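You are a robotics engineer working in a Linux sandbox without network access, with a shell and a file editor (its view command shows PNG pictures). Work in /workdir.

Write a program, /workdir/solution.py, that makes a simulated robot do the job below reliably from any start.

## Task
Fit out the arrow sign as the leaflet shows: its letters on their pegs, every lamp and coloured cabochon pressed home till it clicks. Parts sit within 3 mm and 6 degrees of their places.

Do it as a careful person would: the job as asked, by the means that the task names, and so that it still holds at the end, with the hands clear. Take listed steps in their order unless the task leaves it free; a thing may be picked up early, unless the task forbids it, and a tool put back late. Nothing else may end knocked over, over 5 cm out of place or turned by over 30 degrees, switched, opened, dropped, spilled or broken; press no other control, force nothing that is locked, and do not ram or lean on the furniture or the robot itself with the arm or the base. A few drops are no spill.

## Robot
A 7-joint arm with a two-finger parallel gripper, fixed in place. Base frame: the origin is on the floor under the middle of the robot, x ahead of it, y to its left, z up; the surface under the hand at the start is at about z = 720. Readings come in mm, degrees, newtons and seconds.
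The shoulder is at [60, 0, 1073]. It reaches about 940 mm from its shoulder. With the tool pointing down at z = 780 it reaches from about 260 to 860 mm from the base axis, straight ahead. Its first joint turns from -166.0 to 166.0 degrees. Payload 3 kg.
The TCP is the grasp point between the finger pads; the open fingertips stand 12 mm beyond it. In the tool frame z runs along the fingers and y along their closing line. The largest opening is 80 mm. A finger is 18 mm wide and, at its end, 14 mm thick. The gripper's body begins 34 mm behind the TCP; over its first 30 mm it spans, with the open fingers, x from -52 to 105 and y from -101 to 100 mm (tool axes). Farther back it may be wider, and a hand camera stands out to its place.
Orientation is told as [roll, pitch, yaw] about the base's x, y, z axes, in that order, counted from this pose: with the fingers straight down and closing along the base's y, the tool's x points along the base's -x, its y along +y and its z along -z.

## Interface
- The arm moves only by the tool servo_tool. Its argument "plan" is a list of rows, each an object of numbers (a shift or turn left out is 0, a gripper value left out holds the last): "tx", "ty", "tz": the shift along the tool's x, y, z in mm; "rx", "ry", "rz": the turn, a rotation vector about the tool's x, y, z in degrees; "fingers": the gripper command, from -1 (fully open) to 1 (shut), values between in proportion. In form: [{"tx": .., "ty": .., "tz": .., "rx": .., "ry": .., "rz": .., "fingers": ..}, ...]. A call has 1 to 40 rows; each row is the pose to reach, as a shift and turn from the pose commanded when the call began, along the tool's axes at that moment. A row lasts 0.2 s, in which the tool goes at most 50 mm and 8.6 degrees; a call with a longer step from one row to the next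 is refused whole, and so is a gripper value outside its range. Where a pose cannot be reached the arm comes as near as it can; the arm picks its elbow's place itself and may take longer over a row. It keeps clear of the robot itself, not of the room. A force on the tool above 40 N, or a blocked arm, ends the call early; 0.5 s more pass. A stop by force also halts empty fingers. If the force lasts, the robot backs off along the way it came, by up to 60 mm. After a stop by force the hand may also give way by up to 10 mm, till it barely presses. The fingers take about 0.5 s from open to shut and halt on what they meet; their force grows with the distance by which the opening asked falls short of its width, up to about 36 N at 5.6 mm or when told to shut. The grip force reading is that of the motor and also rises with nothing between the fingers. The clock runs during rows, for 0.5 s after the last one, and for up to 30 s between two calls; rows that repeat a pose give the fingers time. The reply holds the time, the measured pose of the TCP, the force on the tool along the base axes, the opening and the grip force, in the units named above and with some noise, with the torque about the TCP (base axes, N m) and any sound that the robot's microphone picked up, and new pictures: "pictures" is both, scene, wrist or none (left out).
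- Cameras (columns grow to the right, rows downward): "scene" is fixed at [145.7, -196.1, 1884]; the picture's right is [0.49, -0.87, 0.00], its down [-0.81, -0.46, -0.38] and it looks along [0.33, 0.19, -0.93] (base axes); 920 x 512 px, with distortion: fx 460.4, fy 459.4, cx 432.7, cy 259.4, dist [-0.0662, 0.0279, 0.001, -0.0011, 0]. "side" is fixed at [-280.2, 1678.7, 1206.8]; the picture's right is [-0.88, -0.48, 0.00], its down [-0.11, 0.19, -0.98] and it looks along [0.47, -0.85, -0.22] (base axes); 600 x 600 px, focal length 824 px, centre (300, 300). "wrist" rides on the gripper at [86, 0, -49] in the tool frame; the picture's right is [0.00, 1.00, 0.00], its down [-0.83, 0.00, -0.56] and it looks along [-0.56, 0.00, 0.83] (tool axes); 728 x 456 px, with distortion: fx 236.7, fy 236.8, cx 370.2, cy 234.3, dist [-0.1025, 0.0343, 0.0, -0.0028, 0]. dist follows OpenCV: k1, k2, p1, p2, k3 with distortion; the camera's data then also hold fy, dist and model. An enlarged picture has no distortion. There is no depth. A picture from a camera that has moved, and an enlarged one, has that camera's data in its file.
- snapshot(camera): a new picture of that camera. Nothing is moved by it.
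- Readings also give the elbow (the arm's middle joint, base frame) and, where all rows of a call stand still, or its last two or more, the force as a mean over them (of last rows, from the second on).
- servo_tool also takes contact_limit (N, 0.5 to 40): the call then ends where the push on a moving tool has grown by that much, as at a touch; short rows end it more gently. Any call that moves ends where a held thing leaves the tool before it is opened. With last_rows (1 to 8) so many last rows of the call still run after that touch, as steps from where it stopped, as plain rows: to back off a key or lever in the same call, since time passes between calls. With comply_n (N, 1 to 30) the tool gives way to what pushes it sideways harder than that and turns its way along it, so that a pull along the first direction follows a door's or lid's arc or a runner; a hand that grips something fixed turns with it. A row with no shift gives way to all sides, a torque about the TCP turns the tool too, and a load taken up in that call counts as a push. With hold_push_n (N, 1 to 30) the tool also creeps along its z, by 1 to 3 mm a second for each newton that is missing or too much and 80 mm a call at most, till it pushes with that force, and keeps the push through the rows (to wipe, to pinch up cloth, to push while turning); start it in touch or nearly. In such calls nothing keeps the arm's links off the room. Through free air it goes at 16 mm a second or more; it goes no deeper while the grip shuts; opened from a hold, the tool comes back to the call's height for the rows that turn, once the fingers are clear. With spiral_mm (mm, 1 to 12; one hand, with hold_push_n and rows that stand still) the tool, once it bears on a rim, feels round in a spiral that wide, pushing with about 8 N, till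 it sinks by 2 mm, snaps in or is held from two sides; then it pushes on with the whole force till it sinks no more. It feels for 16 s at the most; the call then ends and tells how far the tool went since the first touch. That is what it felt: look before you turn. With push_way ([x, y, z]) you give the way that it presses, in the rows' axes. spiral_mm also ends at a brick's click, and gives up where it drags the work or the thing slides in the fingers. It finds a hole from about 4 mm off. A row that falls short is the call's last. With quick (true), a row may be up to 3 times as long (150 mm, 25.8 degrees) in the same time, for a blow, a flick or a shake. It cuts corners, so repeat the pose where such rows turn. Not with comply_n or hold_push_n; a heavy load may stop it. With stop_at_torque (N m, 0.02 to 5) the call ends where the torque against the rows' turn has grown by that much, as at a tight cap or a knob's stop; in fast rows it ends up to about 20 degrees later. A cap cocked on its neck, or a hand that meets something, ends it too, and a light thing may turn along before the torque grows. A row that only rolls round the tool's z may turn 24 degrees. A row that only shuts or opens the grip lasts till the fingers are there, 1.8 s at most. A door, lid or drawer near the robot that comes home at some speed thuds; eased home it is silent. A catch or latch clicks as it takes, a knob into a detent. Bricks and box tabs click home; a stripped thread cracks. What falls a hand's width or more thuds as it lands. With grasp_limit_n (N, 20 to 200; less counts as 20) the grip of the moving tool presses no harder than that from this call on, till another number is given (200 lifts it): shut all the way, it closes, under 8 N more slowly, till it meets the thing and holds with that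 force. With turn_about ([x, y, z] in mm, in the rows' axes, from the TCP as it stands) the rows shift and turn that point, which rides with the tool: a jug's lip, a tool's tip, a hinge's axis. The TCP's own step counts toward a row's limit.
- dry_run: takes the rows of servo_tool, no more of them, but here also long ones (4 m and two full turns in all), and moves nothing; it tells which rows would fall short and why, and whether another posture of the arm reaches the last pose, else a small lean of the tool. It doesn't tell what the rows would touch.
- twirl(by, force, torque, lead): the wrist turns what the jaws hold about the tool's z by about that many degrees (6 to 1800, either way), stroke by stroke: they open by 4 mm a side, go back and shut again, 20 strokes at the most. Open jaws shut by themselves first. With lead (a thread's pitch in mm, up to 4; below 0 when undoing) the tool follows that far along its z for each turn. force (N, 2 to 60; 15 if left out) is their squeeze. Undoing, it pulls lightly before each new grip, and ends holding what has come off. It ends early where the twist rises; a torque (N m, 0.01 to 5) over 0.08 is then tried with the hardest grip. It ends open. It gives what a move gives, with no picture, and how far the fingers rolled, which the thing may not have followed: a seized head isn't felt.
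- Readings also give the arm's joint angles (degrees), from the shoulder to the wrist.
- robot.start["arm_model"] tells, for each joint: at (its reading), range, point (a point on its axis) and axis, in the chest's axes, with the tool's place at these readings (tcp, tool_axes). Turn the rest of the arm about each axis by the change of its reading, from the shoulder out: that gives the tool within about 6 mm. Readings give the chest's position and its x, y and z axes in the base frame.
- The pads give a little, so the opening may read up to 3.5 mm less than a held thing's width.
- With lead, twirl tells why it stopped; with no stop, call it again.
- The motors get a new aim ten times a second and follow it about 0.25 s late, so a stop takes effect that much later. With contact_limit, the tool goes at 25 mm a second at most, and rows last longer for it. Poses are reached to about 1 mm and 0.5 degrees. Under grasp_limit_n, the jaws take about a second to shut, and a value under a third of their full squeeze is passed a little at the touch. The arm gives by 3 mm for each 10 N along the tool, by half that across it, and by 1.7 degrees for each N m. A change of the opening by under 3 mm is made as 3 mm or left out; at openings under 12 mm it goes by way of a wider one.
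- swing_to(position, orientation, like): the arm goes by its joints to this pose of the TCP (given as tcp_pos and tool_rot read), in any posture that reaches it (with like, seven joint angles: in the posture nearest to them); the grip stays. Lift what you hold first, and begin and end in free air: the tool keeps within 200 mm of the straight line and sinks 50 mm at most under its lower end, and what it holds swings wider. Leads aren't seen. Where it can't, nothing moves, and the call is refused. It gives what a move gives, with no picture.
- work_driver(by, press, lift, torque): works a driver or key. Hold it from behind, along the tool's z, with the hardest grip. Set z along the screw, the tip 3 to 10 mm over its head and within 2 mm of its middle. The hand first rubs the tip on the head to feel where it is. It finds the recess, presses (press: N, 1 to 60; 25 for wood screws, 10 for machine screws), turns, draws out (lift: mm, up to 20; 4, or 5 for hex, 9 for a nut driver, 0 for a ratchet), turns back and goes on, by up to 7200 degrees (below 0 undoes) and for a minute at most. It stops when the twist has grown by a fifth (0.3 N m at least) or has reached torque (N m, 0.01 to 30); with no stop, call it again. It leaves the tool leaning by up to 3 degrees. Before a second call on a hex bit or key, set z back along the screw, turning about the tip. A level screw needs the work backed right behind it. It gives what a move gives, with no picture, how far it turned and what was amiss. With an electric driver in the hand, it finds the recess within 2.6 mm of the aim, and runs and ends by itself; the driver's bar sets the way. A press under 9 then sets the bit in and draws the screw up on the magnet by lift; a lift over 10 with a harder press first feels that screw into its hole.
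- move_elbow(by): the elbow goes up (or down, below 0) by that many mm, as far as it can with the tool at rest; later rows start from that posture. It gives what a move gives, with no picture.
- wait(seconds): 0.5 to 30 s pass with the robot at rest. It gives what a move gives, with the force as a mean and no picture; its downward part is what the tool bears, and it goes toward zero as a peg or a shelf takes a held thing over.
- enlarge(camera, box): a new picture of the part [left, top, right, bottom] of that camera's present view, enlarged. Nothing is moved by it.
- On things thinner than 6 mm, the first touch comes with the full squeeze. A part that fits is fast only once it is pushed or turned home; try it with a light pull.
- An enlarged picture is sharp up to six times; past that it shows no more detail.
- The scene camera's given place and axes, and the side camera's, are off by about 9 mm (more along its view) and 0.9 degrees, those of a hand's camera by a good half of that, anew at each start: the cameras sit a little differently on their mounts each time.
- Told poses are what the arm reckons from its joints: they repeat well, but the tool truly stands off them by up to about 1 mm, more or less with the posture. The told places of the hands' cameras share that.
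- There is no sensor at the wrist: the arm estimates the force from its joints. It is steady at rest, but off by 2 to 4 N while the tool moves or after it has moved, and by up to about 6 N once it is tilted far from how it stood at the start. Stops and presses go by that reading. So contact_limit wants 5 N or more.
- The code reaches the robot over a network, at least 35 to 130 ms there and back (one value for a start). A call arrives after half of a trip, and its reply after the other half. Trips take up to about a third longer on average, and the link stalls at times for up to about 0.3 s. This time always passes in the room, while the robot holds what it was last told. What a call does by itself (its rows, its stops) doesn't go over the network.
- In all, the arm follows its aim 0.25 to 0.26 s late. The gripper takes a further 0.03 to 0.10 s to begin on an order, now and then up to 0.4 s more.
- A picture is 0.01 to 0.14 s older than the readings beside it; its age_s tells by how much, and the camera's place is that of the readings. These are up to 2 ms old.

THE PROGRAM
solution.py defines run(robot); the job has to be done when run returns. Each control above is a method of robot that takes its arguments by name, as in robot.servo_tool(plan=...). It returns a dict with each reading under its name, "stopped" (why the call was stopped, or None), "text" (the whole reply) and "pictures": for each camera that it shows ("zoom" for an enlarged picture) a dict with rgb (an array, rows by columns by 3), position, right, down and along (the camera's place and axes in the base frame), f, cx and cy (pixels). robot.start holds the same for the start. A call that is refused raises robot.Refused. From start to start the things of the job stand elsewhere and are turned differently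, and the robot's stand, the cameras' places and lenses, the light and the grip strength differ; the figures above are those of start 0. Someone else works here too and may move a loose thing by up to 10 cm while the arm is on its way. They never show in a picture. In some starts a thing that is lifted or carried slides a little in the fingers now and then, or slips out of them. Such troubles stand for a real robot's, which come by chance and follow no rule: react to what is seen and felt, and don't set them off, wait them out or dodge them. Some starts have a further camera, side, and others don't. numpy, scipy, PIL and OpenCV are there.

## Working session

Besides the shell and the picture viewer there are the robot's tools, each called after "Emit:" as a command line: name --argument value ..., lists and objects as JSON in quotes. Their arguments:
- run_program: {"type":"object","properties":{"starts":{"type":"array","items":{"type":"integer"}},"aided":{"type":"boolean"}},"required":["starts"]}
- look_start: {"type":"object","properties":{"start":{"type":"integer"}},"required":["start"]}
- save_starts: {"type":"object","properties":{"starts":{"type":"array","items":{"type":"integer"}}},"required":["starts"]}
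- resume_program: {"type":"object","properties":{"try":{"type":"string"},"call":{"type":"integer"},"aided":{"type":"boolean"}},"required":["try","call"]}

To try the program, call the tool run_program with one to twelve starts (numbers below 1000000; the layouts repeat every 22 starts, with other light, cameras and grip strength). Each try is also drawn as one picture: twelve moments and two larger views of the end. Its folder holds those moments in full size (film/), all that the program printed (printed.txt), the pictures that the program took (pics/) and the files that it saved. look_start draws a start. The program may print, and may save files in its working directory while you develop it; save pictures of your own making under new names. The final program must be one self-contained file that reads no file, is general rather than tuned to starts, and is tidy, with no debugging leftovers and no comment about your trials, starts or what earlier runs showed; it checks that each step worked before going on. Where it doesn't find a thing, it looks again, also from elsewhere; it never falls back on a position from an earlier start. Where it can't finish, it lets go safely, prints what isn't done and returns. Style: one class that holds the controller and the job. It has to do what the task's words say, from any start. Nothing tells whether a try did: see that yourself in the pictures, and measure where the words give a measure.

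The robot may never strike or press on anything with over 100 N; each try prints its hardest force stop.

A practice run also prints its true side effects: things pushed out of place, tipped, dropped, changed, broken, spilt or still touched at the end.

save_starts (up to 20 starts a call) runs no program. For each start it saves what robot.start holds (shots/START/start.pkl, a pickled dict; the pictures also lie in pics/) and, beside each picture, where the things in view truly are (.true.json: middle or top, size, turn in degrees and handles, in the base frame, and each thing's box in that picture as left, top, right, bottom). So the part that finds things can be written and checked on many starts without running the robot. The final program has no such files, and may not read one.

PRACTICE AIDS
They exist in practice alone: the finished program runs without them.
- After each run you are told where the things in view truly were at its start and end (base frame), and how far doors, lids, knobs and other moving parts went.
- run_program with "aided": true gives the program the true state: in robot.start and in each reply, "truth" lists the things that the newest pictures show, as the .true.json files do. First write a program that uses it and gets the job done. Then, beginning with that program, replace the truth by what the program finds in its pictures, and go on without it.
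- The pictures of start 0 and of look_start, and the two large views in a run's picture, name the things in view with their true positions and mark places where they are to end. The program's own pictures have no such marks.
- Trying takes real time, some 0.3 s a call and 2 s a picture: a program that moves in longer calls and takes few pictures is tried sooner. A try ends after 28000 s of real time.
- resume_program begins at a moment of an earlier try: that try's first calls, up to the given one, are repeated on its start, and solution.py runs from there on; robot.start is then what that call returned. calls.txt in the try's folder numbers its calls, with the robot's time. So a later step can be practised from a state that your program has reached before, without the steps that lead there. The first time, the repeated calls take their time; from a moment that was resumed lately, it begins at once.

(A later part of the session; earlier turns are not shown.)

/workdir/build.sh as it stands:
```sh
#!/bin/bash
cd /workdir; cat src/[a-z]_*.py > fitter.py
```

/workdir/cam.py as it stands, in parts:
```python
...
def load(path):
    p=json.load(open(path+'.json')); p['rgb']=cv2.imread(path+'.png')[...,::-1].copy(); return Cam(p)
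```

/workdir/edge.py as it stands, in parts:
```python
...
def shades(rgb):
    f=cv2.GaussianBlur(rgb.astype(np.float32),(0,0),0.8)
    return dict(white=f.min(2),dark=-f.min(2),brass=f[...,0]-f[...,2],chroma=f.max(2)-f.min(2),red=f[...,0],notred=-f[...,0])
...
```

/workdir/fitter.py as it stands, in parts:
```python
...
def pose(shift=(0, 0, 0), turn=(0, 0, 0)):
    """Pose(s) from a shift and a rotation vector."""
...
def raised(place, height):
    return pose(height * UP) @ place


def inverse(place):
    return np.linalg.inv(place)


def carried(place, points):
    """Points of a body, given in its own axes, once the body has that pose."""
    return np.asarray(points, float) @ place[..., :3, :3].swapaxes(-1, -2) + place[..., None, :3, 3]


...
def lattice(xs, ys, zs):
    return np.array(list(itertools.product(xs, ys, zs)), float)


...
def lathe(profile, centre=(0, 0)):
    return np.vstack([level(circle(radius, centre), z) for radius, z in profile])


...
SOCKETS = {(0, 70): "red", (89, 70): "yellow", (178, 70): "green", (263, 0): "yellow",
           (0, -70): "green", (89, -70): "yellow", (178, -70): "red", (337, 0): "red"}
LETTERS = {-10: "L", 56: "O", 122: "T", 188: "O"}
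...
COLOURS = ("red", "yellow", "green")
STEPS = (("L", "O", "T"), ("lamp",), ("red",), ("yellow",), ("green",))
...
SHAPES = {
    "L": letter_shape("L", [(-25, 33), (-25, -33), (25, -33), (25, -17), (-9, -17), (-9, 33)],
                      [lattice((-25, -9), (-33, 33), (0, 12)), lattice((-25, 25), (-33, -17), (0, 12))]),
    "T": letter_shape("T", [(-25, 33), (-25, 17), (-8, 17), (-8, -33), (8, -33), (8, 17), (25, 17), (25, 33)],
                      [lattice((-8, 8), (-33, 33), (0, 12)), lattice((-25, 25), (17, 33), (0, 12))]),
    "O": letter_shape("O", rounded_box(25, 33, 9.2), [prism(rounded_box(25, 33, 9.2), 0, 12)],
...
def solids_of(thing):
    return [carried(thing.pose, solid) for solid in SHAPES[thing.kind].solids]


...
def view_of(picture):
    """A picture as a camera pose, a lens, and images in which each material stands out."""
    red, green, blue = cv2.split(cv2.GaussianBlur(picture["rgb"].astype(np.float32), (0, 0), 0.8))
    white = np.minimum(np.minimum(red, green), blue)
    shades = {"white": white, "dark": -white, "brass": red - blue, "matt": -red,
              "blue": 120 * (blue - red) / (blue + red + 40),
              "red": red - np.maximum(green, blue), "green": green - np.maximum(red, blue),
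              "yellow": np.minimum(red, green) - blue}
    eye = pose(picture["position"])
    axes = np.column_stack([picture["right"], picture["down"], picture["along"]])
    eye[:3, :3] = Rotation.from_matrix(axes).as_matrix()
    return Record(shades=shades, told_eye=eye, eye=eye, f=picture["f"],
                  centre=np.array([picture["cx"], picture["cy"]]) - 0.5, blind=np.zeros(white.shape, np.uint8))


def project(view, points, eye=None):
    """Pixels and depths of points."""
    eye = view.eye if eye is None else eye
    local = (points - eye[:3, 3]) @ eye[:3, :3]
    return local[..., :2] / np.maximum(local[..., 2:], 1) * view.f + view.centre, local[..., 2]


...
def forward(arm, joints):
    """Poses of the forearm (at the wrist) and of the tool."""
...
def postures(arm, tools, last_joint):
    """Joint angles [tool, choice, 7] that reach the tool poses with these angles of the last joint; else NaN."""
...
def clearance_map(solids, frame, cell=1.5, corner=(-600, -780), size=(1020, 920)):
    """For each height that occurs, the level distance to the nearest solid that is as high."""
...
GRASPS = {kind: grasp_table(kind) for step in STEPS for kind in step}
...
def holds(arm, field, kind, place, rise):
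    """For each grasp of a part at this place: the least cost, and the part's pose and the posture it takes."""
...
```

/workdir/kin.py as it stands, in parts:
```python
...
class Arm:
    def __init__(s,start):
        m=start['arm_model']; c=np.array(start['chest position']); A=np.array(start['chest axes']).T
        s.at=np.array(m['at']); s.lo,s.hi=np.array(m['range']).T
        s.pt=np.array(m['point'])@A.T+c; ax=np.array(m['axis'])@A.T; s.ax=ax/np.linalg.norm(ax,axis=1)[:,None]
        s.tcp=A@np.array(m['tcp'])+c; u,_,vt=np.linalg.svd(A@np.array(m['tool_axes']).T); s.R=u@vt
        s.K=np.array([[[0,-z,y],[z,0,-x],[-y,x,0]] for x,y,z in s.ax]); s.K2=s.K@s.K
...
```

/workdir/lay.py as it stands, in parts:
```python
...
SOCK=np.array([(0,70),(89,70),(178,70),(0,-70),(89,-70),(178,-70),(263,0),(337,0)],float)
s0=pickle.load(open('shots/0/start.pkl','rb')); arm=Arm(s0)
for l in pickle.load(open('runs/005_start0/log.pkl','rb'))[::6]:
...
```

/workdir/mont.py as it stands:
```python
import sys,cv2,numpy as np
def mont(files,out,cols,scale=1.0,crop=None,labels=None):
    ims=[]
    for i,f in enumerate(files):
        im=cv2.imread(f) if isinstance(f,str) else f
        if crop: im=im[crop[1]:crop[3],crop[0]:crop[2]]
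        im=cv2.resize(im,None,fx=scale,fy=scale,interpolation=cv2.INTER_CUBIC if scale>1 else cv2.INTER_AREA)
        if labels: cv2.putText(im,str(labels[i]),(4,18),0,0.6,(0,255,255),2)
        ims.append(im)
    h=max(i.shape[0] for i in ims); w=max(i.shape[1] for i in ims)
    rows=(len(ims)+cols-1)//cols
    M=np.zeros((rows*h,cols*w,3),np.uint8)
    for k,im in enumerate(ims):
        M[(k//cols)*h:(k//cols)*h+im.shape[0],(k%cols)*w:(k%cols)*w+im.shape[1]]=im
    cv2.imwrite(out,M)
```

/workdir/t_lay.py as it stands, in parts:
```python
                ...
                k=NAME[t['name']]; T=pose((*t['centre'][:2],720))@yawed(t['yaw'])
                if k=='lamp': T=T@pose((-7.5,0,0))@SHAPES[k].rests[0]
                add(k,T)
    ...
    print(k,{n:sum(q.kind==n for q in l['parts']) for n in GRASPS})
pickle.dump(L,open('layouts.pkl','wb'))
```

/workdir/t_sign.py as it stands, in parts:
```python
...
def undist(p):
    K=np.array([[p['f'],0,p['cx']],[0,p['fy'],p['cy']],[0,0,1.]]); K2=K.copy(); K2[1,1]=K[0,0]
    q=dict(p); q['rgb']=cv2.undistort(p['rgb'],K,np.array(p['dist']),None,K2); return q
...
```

View /workdir/v/a.png

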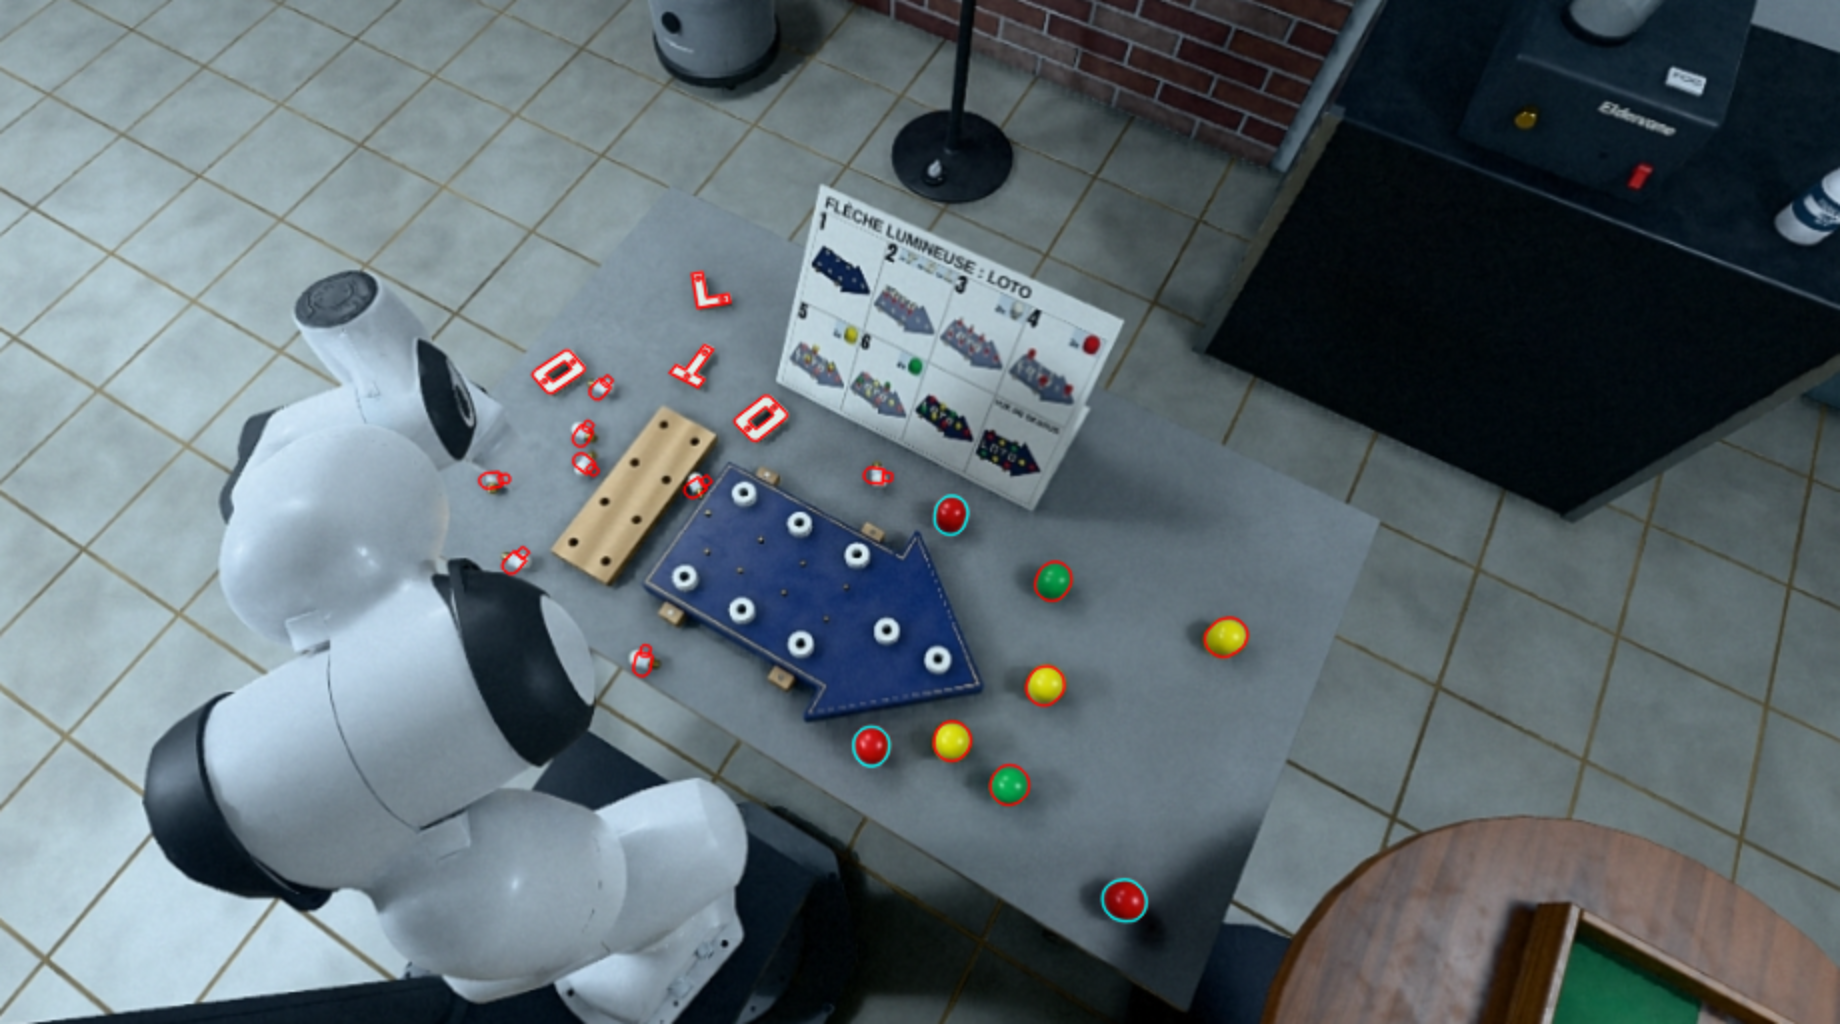

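```bash
cd /workdir; python - <<'E'
s=open('src/c_vision.py').read()
s=s.replace('''              "blue": 120 * (blue - red) / (blue + red + 40),
              "red": red - np.maximum(green, blue), "green": green - np.maximum(red, blue),
              "yellow": np.minimum(red, green) - blue}
''','''              "blue": 120 * (blue - red) / (blue + red + 40)}
    tints = np.array([red - np.maximum(green, blue), np.minimum(red, green) - blue, green - np.maximum(red, blue)])
    shades.update(zip(COLOURS, np.maximum(tints, 0) * (tints == tints.max(0))))
''')
open('src/c_vision.py','w').write(s)
E
./build.sh; sed -i "s/T=T@pose((-7.5,0,0))/T=T@yawed(-90)@pose((-7.5,0,0))/" t_lay.py; python t_lay.py | tail -22 | grep -v "'red': 3, 'yellow': 3, 'green': 2"
cat > t_plan.py <<'E'
from fitter import *
import pickle,time,sys
np.set_printoptions(suppress=True,precision=1,linewidth=170)
L=pickle.load(open('layouts.pkl','rb'))
m=pickle.load(open('shots/0/start.pkl','rb'))['arm_model']
arm=Record(shoulder=np.array([60,0,1073.]),low=np.array(m['range'])[:,0],high=np.array(m['range'])[:,1])
q=np.array([[20,30,-15,110,25,50,-64.]]); F,T=forward(arm,q); J=postures(arm,T,np.array([-64.])); print(J)
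def base(): return [lathe([(92,720),(92,1130)],(60,0)),lattice((-200,152),(-145,145),(720,742))]
def tilt(t): return int(round(np.degrees(np.arccos(-t[2,2]))*np.sign(t[2,0])))
for k in map(int,sys.argv[1:]) if sys.argv[1:] else range(22):
    l=L[k]; S=l['S']; fix=[Record(kind='sign',pose=S),Record(kind='rack',pose=S@pose((-140,5,-12))),Record(kind='leaflet',pose=l['leaf'])]
    parts=l['parts']; frame=raised(S,-30); out=[]
    t0=time.time()
    done=[]
    for step in STEPS:
        todo=[p for p in parts if p.kind in step]
        for p in todo:
            others=[o for o in parts if o is not p and STEPS.index(next(s for s in STEPS if o.kind in s))>=STEPS.index(step)]
            f=clearance_map(base()+[s for o in fix+others+done for s in solids_of(o)],frame)
            h=holds(arm,f,p.kind,p.pose,85); g=h.costs.argmin()
            if h.costs[g]>5: out.append(f"{p.kind}{(inverse(S)@p.pose)[:2,3].round()} r{np.hypot(*(p.pose[:2,3]-(60,0))):.0f} c{h.costs[g]:.1f} n{np.isfinite(h.costs).sum()} w{GRASPS[p.kind].widths[g]} t{tilt(h.poses[g]@GRASPS[p.kind].tools[g])}")
        if step[0]=='L': done+=[Record(kind=kk,pose=S@pose((x,0,0))) for x,kk in LETTERS.items()]
        if step[0]=='lamp':
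            f=clearance_map(base()+[s for o in fix+[o for o in parts if o.kind in COLOURS]+done for s in solids_of(o)],frame)
            G=GRASPS['lamp']; pick=np.array([tilt(SHAPES['lamp'].rests[0]@t) for t in G.tools])
            row=[]
            for xy in SOCKETS:
                h=holds(arm,f,'lamp',S@pose((*xy,14)),75)
                n=len(pick); ly=np.arange(n)<n-4
                A=np.where(ly&(pick>=-30)&(pick<0),h.costs,np.inf).min(); B=np.where(ly&(pick<=50)&(pick>0),h.costs,np.inf).min(); row.append(f'{A:.0f}/{B:.0f}/{h.costs[-4:].min():.0f}')
            out.append('seats '+' '.join(row))
            done+=[Record(kind='lamp',pose=S@pose((*xy,14))) for xy in SOCKETS]
    print(k,'%.0fs'%(time.time()-t0),' | '.join(out))
E
python t_plan.py
```

```text
1 {'L': 1, 'O': 2, 'T': 1, 'lamp': 8, 'red': 3, 'yellow': 2, 'green': 2}
[[[  20.    30.   -15.   110.    25.    50.   -64. ]
  [-134.2 -141.5   45.9  110.   155.   142.5  -64. ]]]
0 5s lamp[-66.  54.] r524 cinf n0 w21.5 t-40 | seats 1/0/0 1/0/0 1/0/0 1/0/0 1/1/0 2/2/0 1/1/0 1/0/0
1 5s lamp[157. 130.] r527 cinf n0 w21.5 t-40 | seats 1/0/0 1/0/0 1/0/0 1/0/0 1/1/0 2/2/0 1/1/0 1/0/0
2 6s lamp[-207.  -81.] r518 cinf n0 w21.5 t-40 | seats 1/0/0 1/0/0 1/0/0 1/1/0 1/1/0 2/2/0 1/1/0 1/0/0
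3 6s seats 1/0/0 1/0/0 1/0/0 1/0/0 1/1/0 3/1/0 1/1/0 1/0/0
4 5s seats 1/0/0 1/0/0 1/0/0 1/0/0 1/1/0 2/1/0 1/1/0 1/0/0
5 5s lamp[ -59. -115.] r448 cinf n0 w21.5 t-40 | seats 1/0/0 1/0/0 1/0/0 1/0/0 1/1/0 2/1/0 1/1/0 1/0/0
6 5s seats 1/0/0 1/0/0 1/0/0 1/0/0 1/1/0 3/1/0 1/1/0 1/0/0
7 5s lamp[ 162. -145.] r367 cinf n0 w21.5 t-40 | seats 1/0/0 1/0/0 1/0/0 1/0/0 1/1/0 2/1/0 1/1/0 1/0/0
8 6s lamp[113. 134.] r499 cinf n0 w21.5 t-40 | seats 1/0/0 1/0/0 1/0/0 1/0/0 1/1/0 2/1/0 2/1/0 1/0/0
9 6s lamp[-64.  17.] r362 cinf n0 w21.5 t-40 | lamp[129. 135.] r510 cinf n0 w21.5 t-40 | seats 1/0/0 1/0/0 1/0/0 1/0/0 1/2/0 3/1/0 1/1/0 1/0/0
10 5s lamp[-64.  63.] r678 cinf n0 w21.5 t-40 | lamp[-85. -63.] r573 cinf n0 w21.5 t-40 | lamp[-62.  -4.] r615 cinf n0 w21.5 t-40 | seats 1/0/0 1/0/0 1/0/0 1/0/0 1/1/0 2/1/0 1/1/0 1/0/0
11 5s L[-169.  298.] r856 cinf n0 w16 t-40 | lamp[-63. -43.] r501 cinf n0 w21.5 t-40 | seats 1/0/0 1/0/0 1/0/0 1/0/0 1/1/0 2/1/0 1/1/0 1/0/0
12 5s seats 1/0/0 1/0/0 1/0/0 1/1/0 1/1/0 2/1/0 1/1/0 1/0/0
13 5s lamp[ 128. -134.] r388 cinf n0 w21.5 t-40 | seats 1/0/0 1/0/0 1/0/0 1/0/0 1/1/0 2/1/0 1/1/0 1/0/0 | red[480. 273.] r897 cinf n0 w43.5 t-170
14 5s lamp[-207.  -36.] r546 cinf n0 w21.5 t-40 | lamp[-68. -30.] r471 cinf n0 w21.5 t-40 | seats 1/0/0 1/0/0 1/0/0 1/0/0 1/1/0 3/1/0 1/1/0 1/0/0
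15 5s lamp[  42. -120.] r393 cinf n0 w21.5 t-40 | seats 1/0/0 1/0/0 1/0/0 1/0/0 1/1/0 2/1/0 1/1/0 1/0/0
16 5s lamp[-139.  374.] r842 cinf n0 w21.5 t-40 | seats 1/0/0 1/0/0 1/0/0 1/0/0 1/1/0 2/1/0 1/1/0 1/0/0
17 5s lamp[-72. -56.] r337 cinf n0 w21.5 t-40 | seats 1/0/0 1/0/0 1/0/0 1/0/0 1/1/0 2/1/0 1/1/0 1/0/0
18 5s lamp[-99. 323.] r810 cinf n0 w21.5 t-40 | seats 1/0/0 1/0/0 1/0/0 1/0/0 1/1/0 2/1/0 1/1/0 1/1/0
19 5s seats 1/0/0 1/0/0 1/0/0 1/0/0 1/1/0 2/1/0 1/1/0 1/0/0
20 5s lamp[-72.   2.] r526 cinf n0 w21.5 t-40 | seats 1/0/0 1/0/0 1/0/0 1/0/0 1/1/0 2/1/0 1/1/0 1/0/0
21 5s lamp[ 64. 114.] r460 cinf n0 w21.5 t-40 | lamp[-80.  59.] r426 cinf n0 w21.5 t-40 | lamp[ 203. -140.] r253 cinf n0 w21.5 t-40 | seats 1/0/0 1/0/0 1/0/0 1/0/0 1/1/0 5/2/0 1/1/0 1/0/0
```

```bash
cd /workdir; cat > t_tight.py <<'E'
from fitter import *
import pickle
from mont import mont
L=pickle.load(open('layouts.pkl','rb'))
C=[(0,-66,54),(1,157,130),(2,-207,-81),(5,-59,-115),(7,162,-145),(8,113,134),(9,-64,17),(9,129,135),(10,-64,63),(10,-85,-63),(10,-62,-4),(11,-169,298),(11,-63,-43),(13,128,-134),(13,480,273),(14,-207,-36),(14,-68,-30),(15,42,-120),(16,-139,374),(17,-72,-56),(18,-99,323),(20,-72,2),(21,64,114),(21,-80,59),(21,203,-140)]
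def plot(k,u,v,extra=(),h=75,sc=2.6):
    l=L[k]; S=l['S']; fix=[Record(kind='sign',pose=S),Record(kind='rack',pose=S@pose((-140,5,-12))),Record(kind='leaflet',pose=l['leaf'])]
    im=np.full((int(2*h*sc),int(2*h*sc),3),90,np.uint8)
    def px(P): P=carried(inverse(S),P); return np.c_[(P[:,0]-u+h)*sc,(v+h-P[:,1])*sc].round().astype(np.int32)
    items=[(s,t.kind) for t in fix+l['parts'] for s in solids_of(t)]
    for s,kind in sorted(items,key=lambda a:a[0][:,2].max()):
        z=s[:,2].max()-720; col={'sign':(160,80,20) if z>25 else (90,150,200),'rack':(90,150,200),'leaflet':(200,200,200),'red':(0,0,255),'yellow':(0,255,255),'green':(0,200,0)}.get(kind,(255,255,255) if z>18 or kind!='lamp' else (0,200,255))
        cv2.fillConvexPoly(im,cv2.convexHull(px(s)),col)
    for s in extra: cv2.polylines(im,[cv2.convexHull(px(s))],True,(255,0,255),1)
    c=carried(S,[(u,v,0)]); d=np.r_[(60,0)-c[0,:2],0]; d*=60/np.linalg.norm(d); cv2.arrowedLine(im,tuple(px(c+d*.7)[0]),tuple(px(c+d)[0]),(0,255,0),1)
    return im
if __name__=='__main__': mont([plot(*c) for c in C],'v/a.png',5,1,labels=[str(c) for c in C])
E
python t_tight.py
```

```text
(no output)
```

View /workdir/v/a.png

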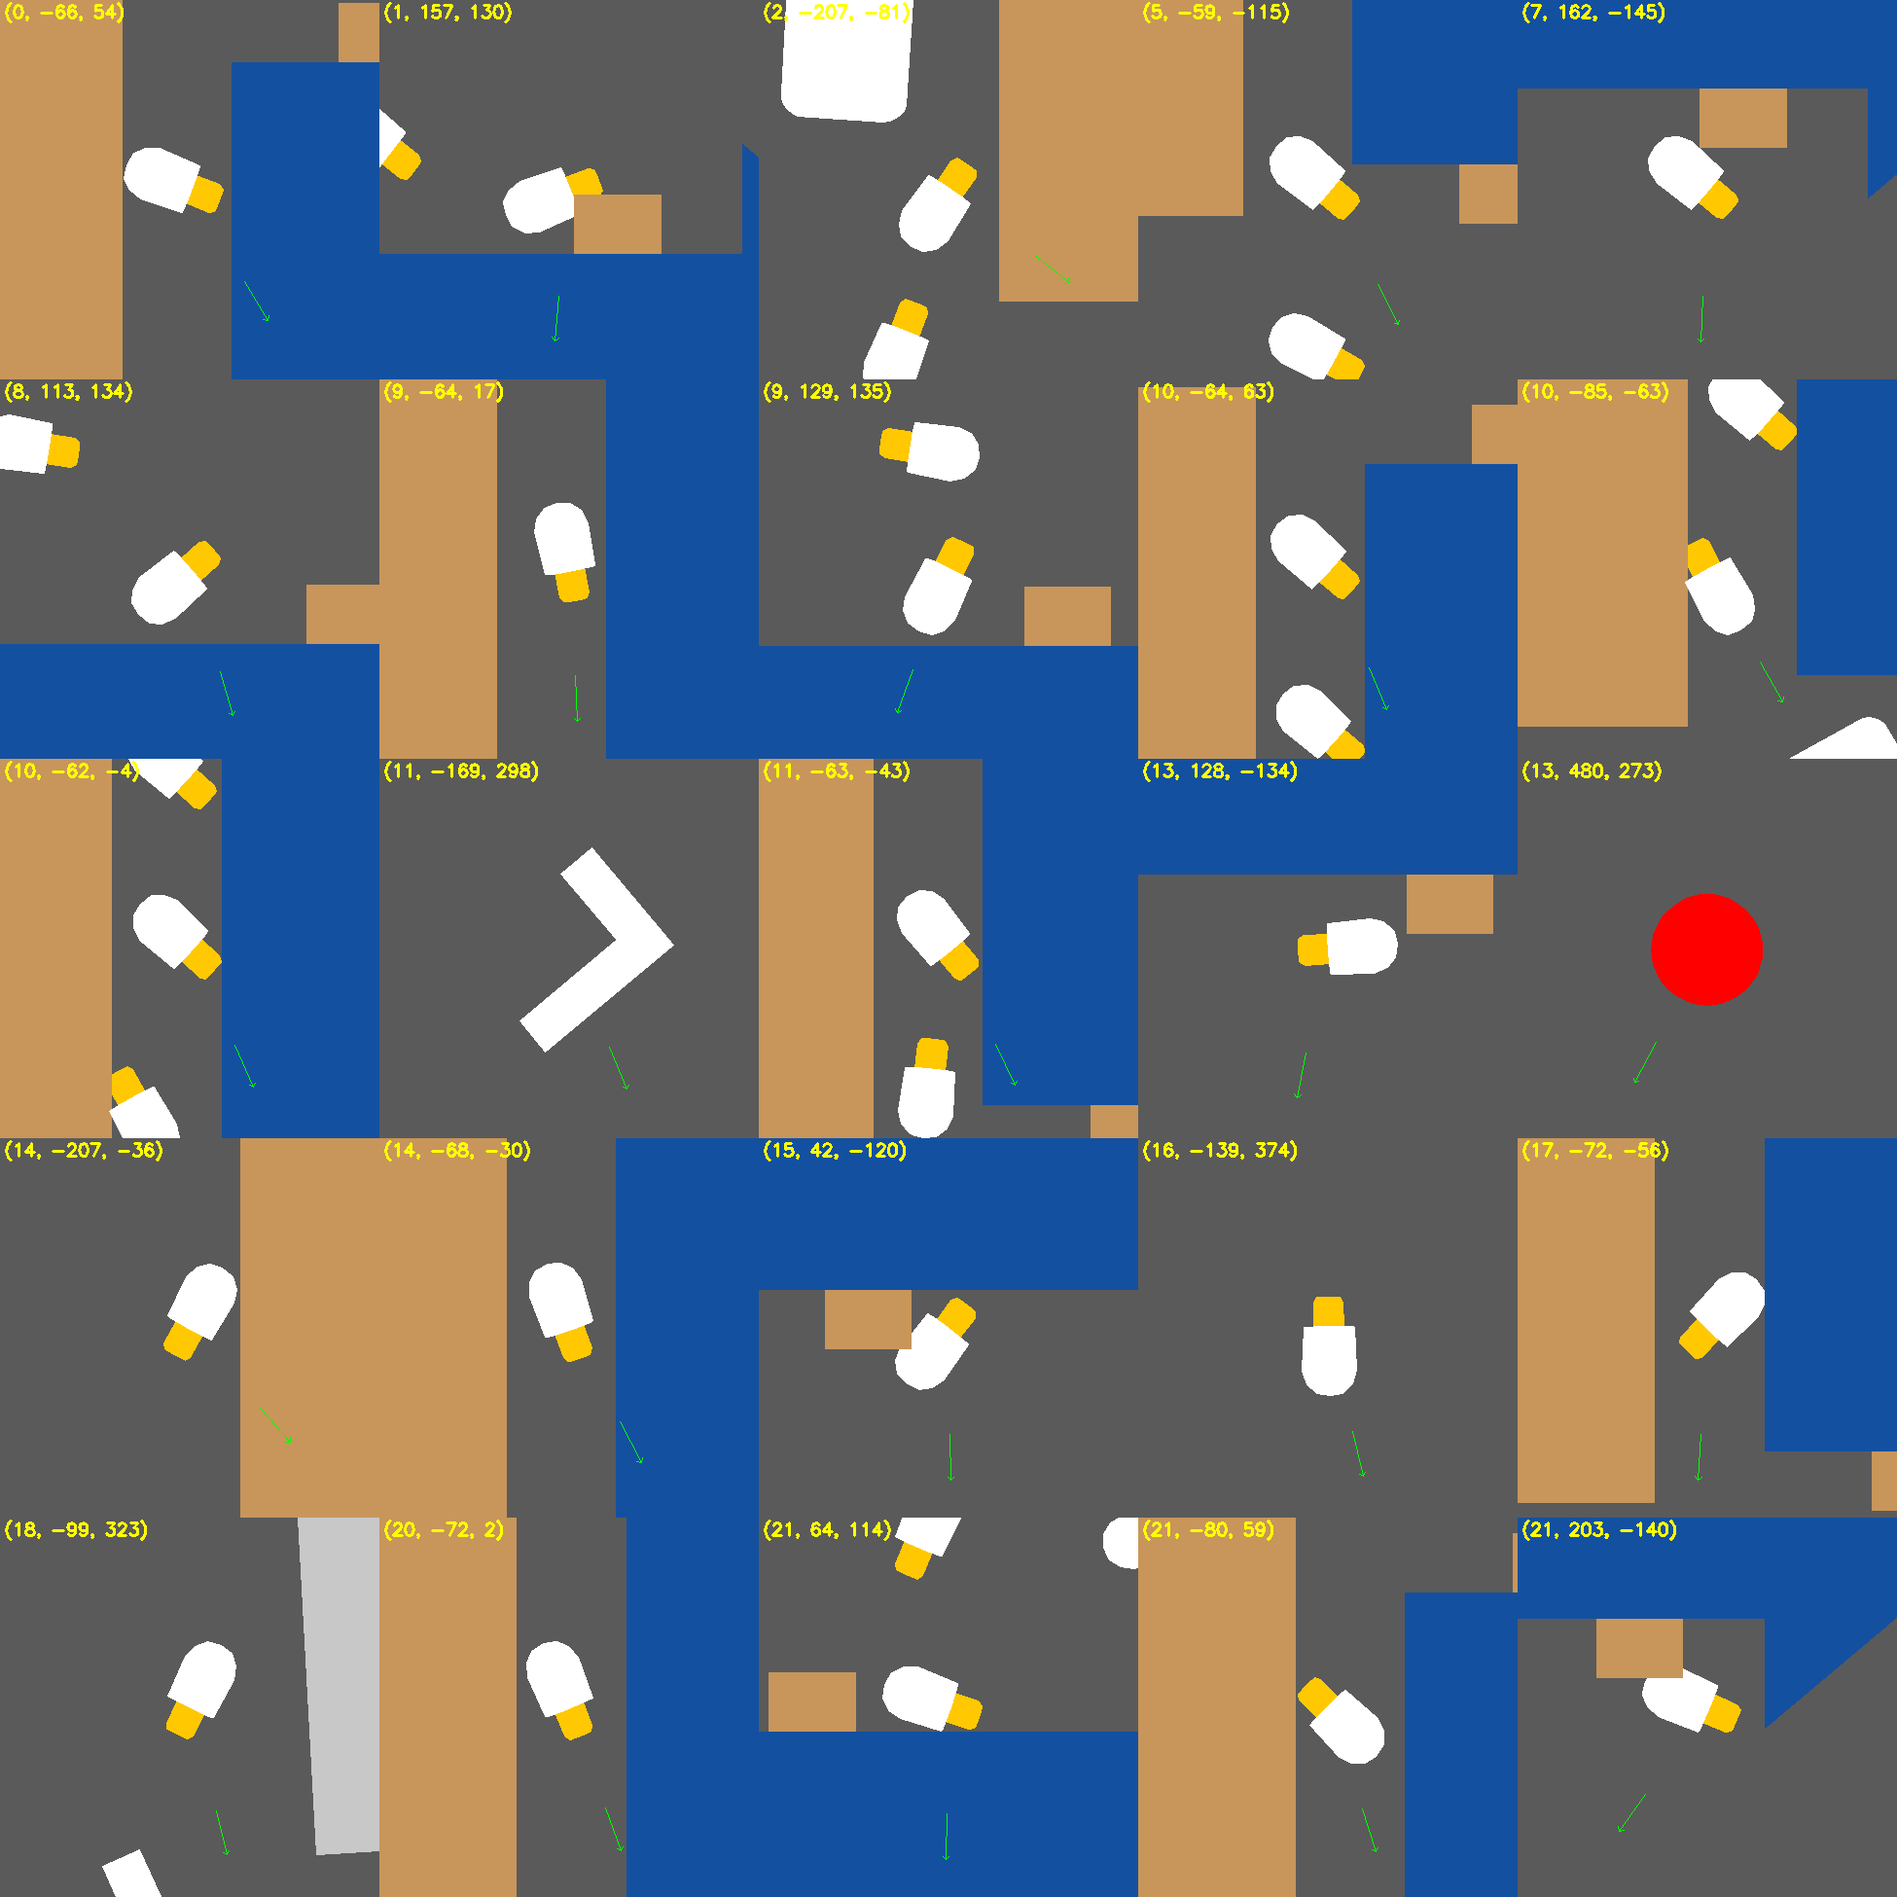

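```bash
cd /workdir; cat > t_yaw.py <<'E'
from t_sign import *
L=pickle.load(open('layouts.pkl','rb')); D=pickle.load(open('signs.pkl','rb'))
from t_tight import C
ims=[]
for k,u,w in C:
  for i in (k,k+22):
    if i>=40: ims.append(np.zeros((10,10,3),np.uint8)); continue
    s=pickle.load(open(f'shots/{i}/start.pkl','rb')); p=undist(s['pictures']['scene']); v=view_of(p); v.eye=D[i]['eye']; S=L[k]['S']
    a,b=np.meshgrid(np.arange(-45,45,.45)+u,np.arange(45,-45,-.45)+w); P=np.dstack([a,b,0*a-18])
    px=project(v,carried(S,P.reshape(-1,3)).reshape(P.shape))[0].astype(np.float32)
    im=cv2.remap(p['rgb'],px,None,cv2.INTER_CUBIC)[...,::-1].copy()
    for q in L[k]['parts']:
        if q.kind=='lamp':
            e=carried(inverse(S)@q.pose,[(0,0,-12),(0,0,27)]); e=np.c_[(e[:,0]-u+45)/.45,(w+45-e[:,1])/.45].astype(int); cv2.arrowedLine(im,tuple(e[0]),tuple(e[1]),(0,0,255),1)
    ims.append(im)
mont(ims,'v/a.png',10,1,labels=[c[0] for c in C for _ in (0,1)])
E
python t_yaw.py
```

```text
(no output)
```

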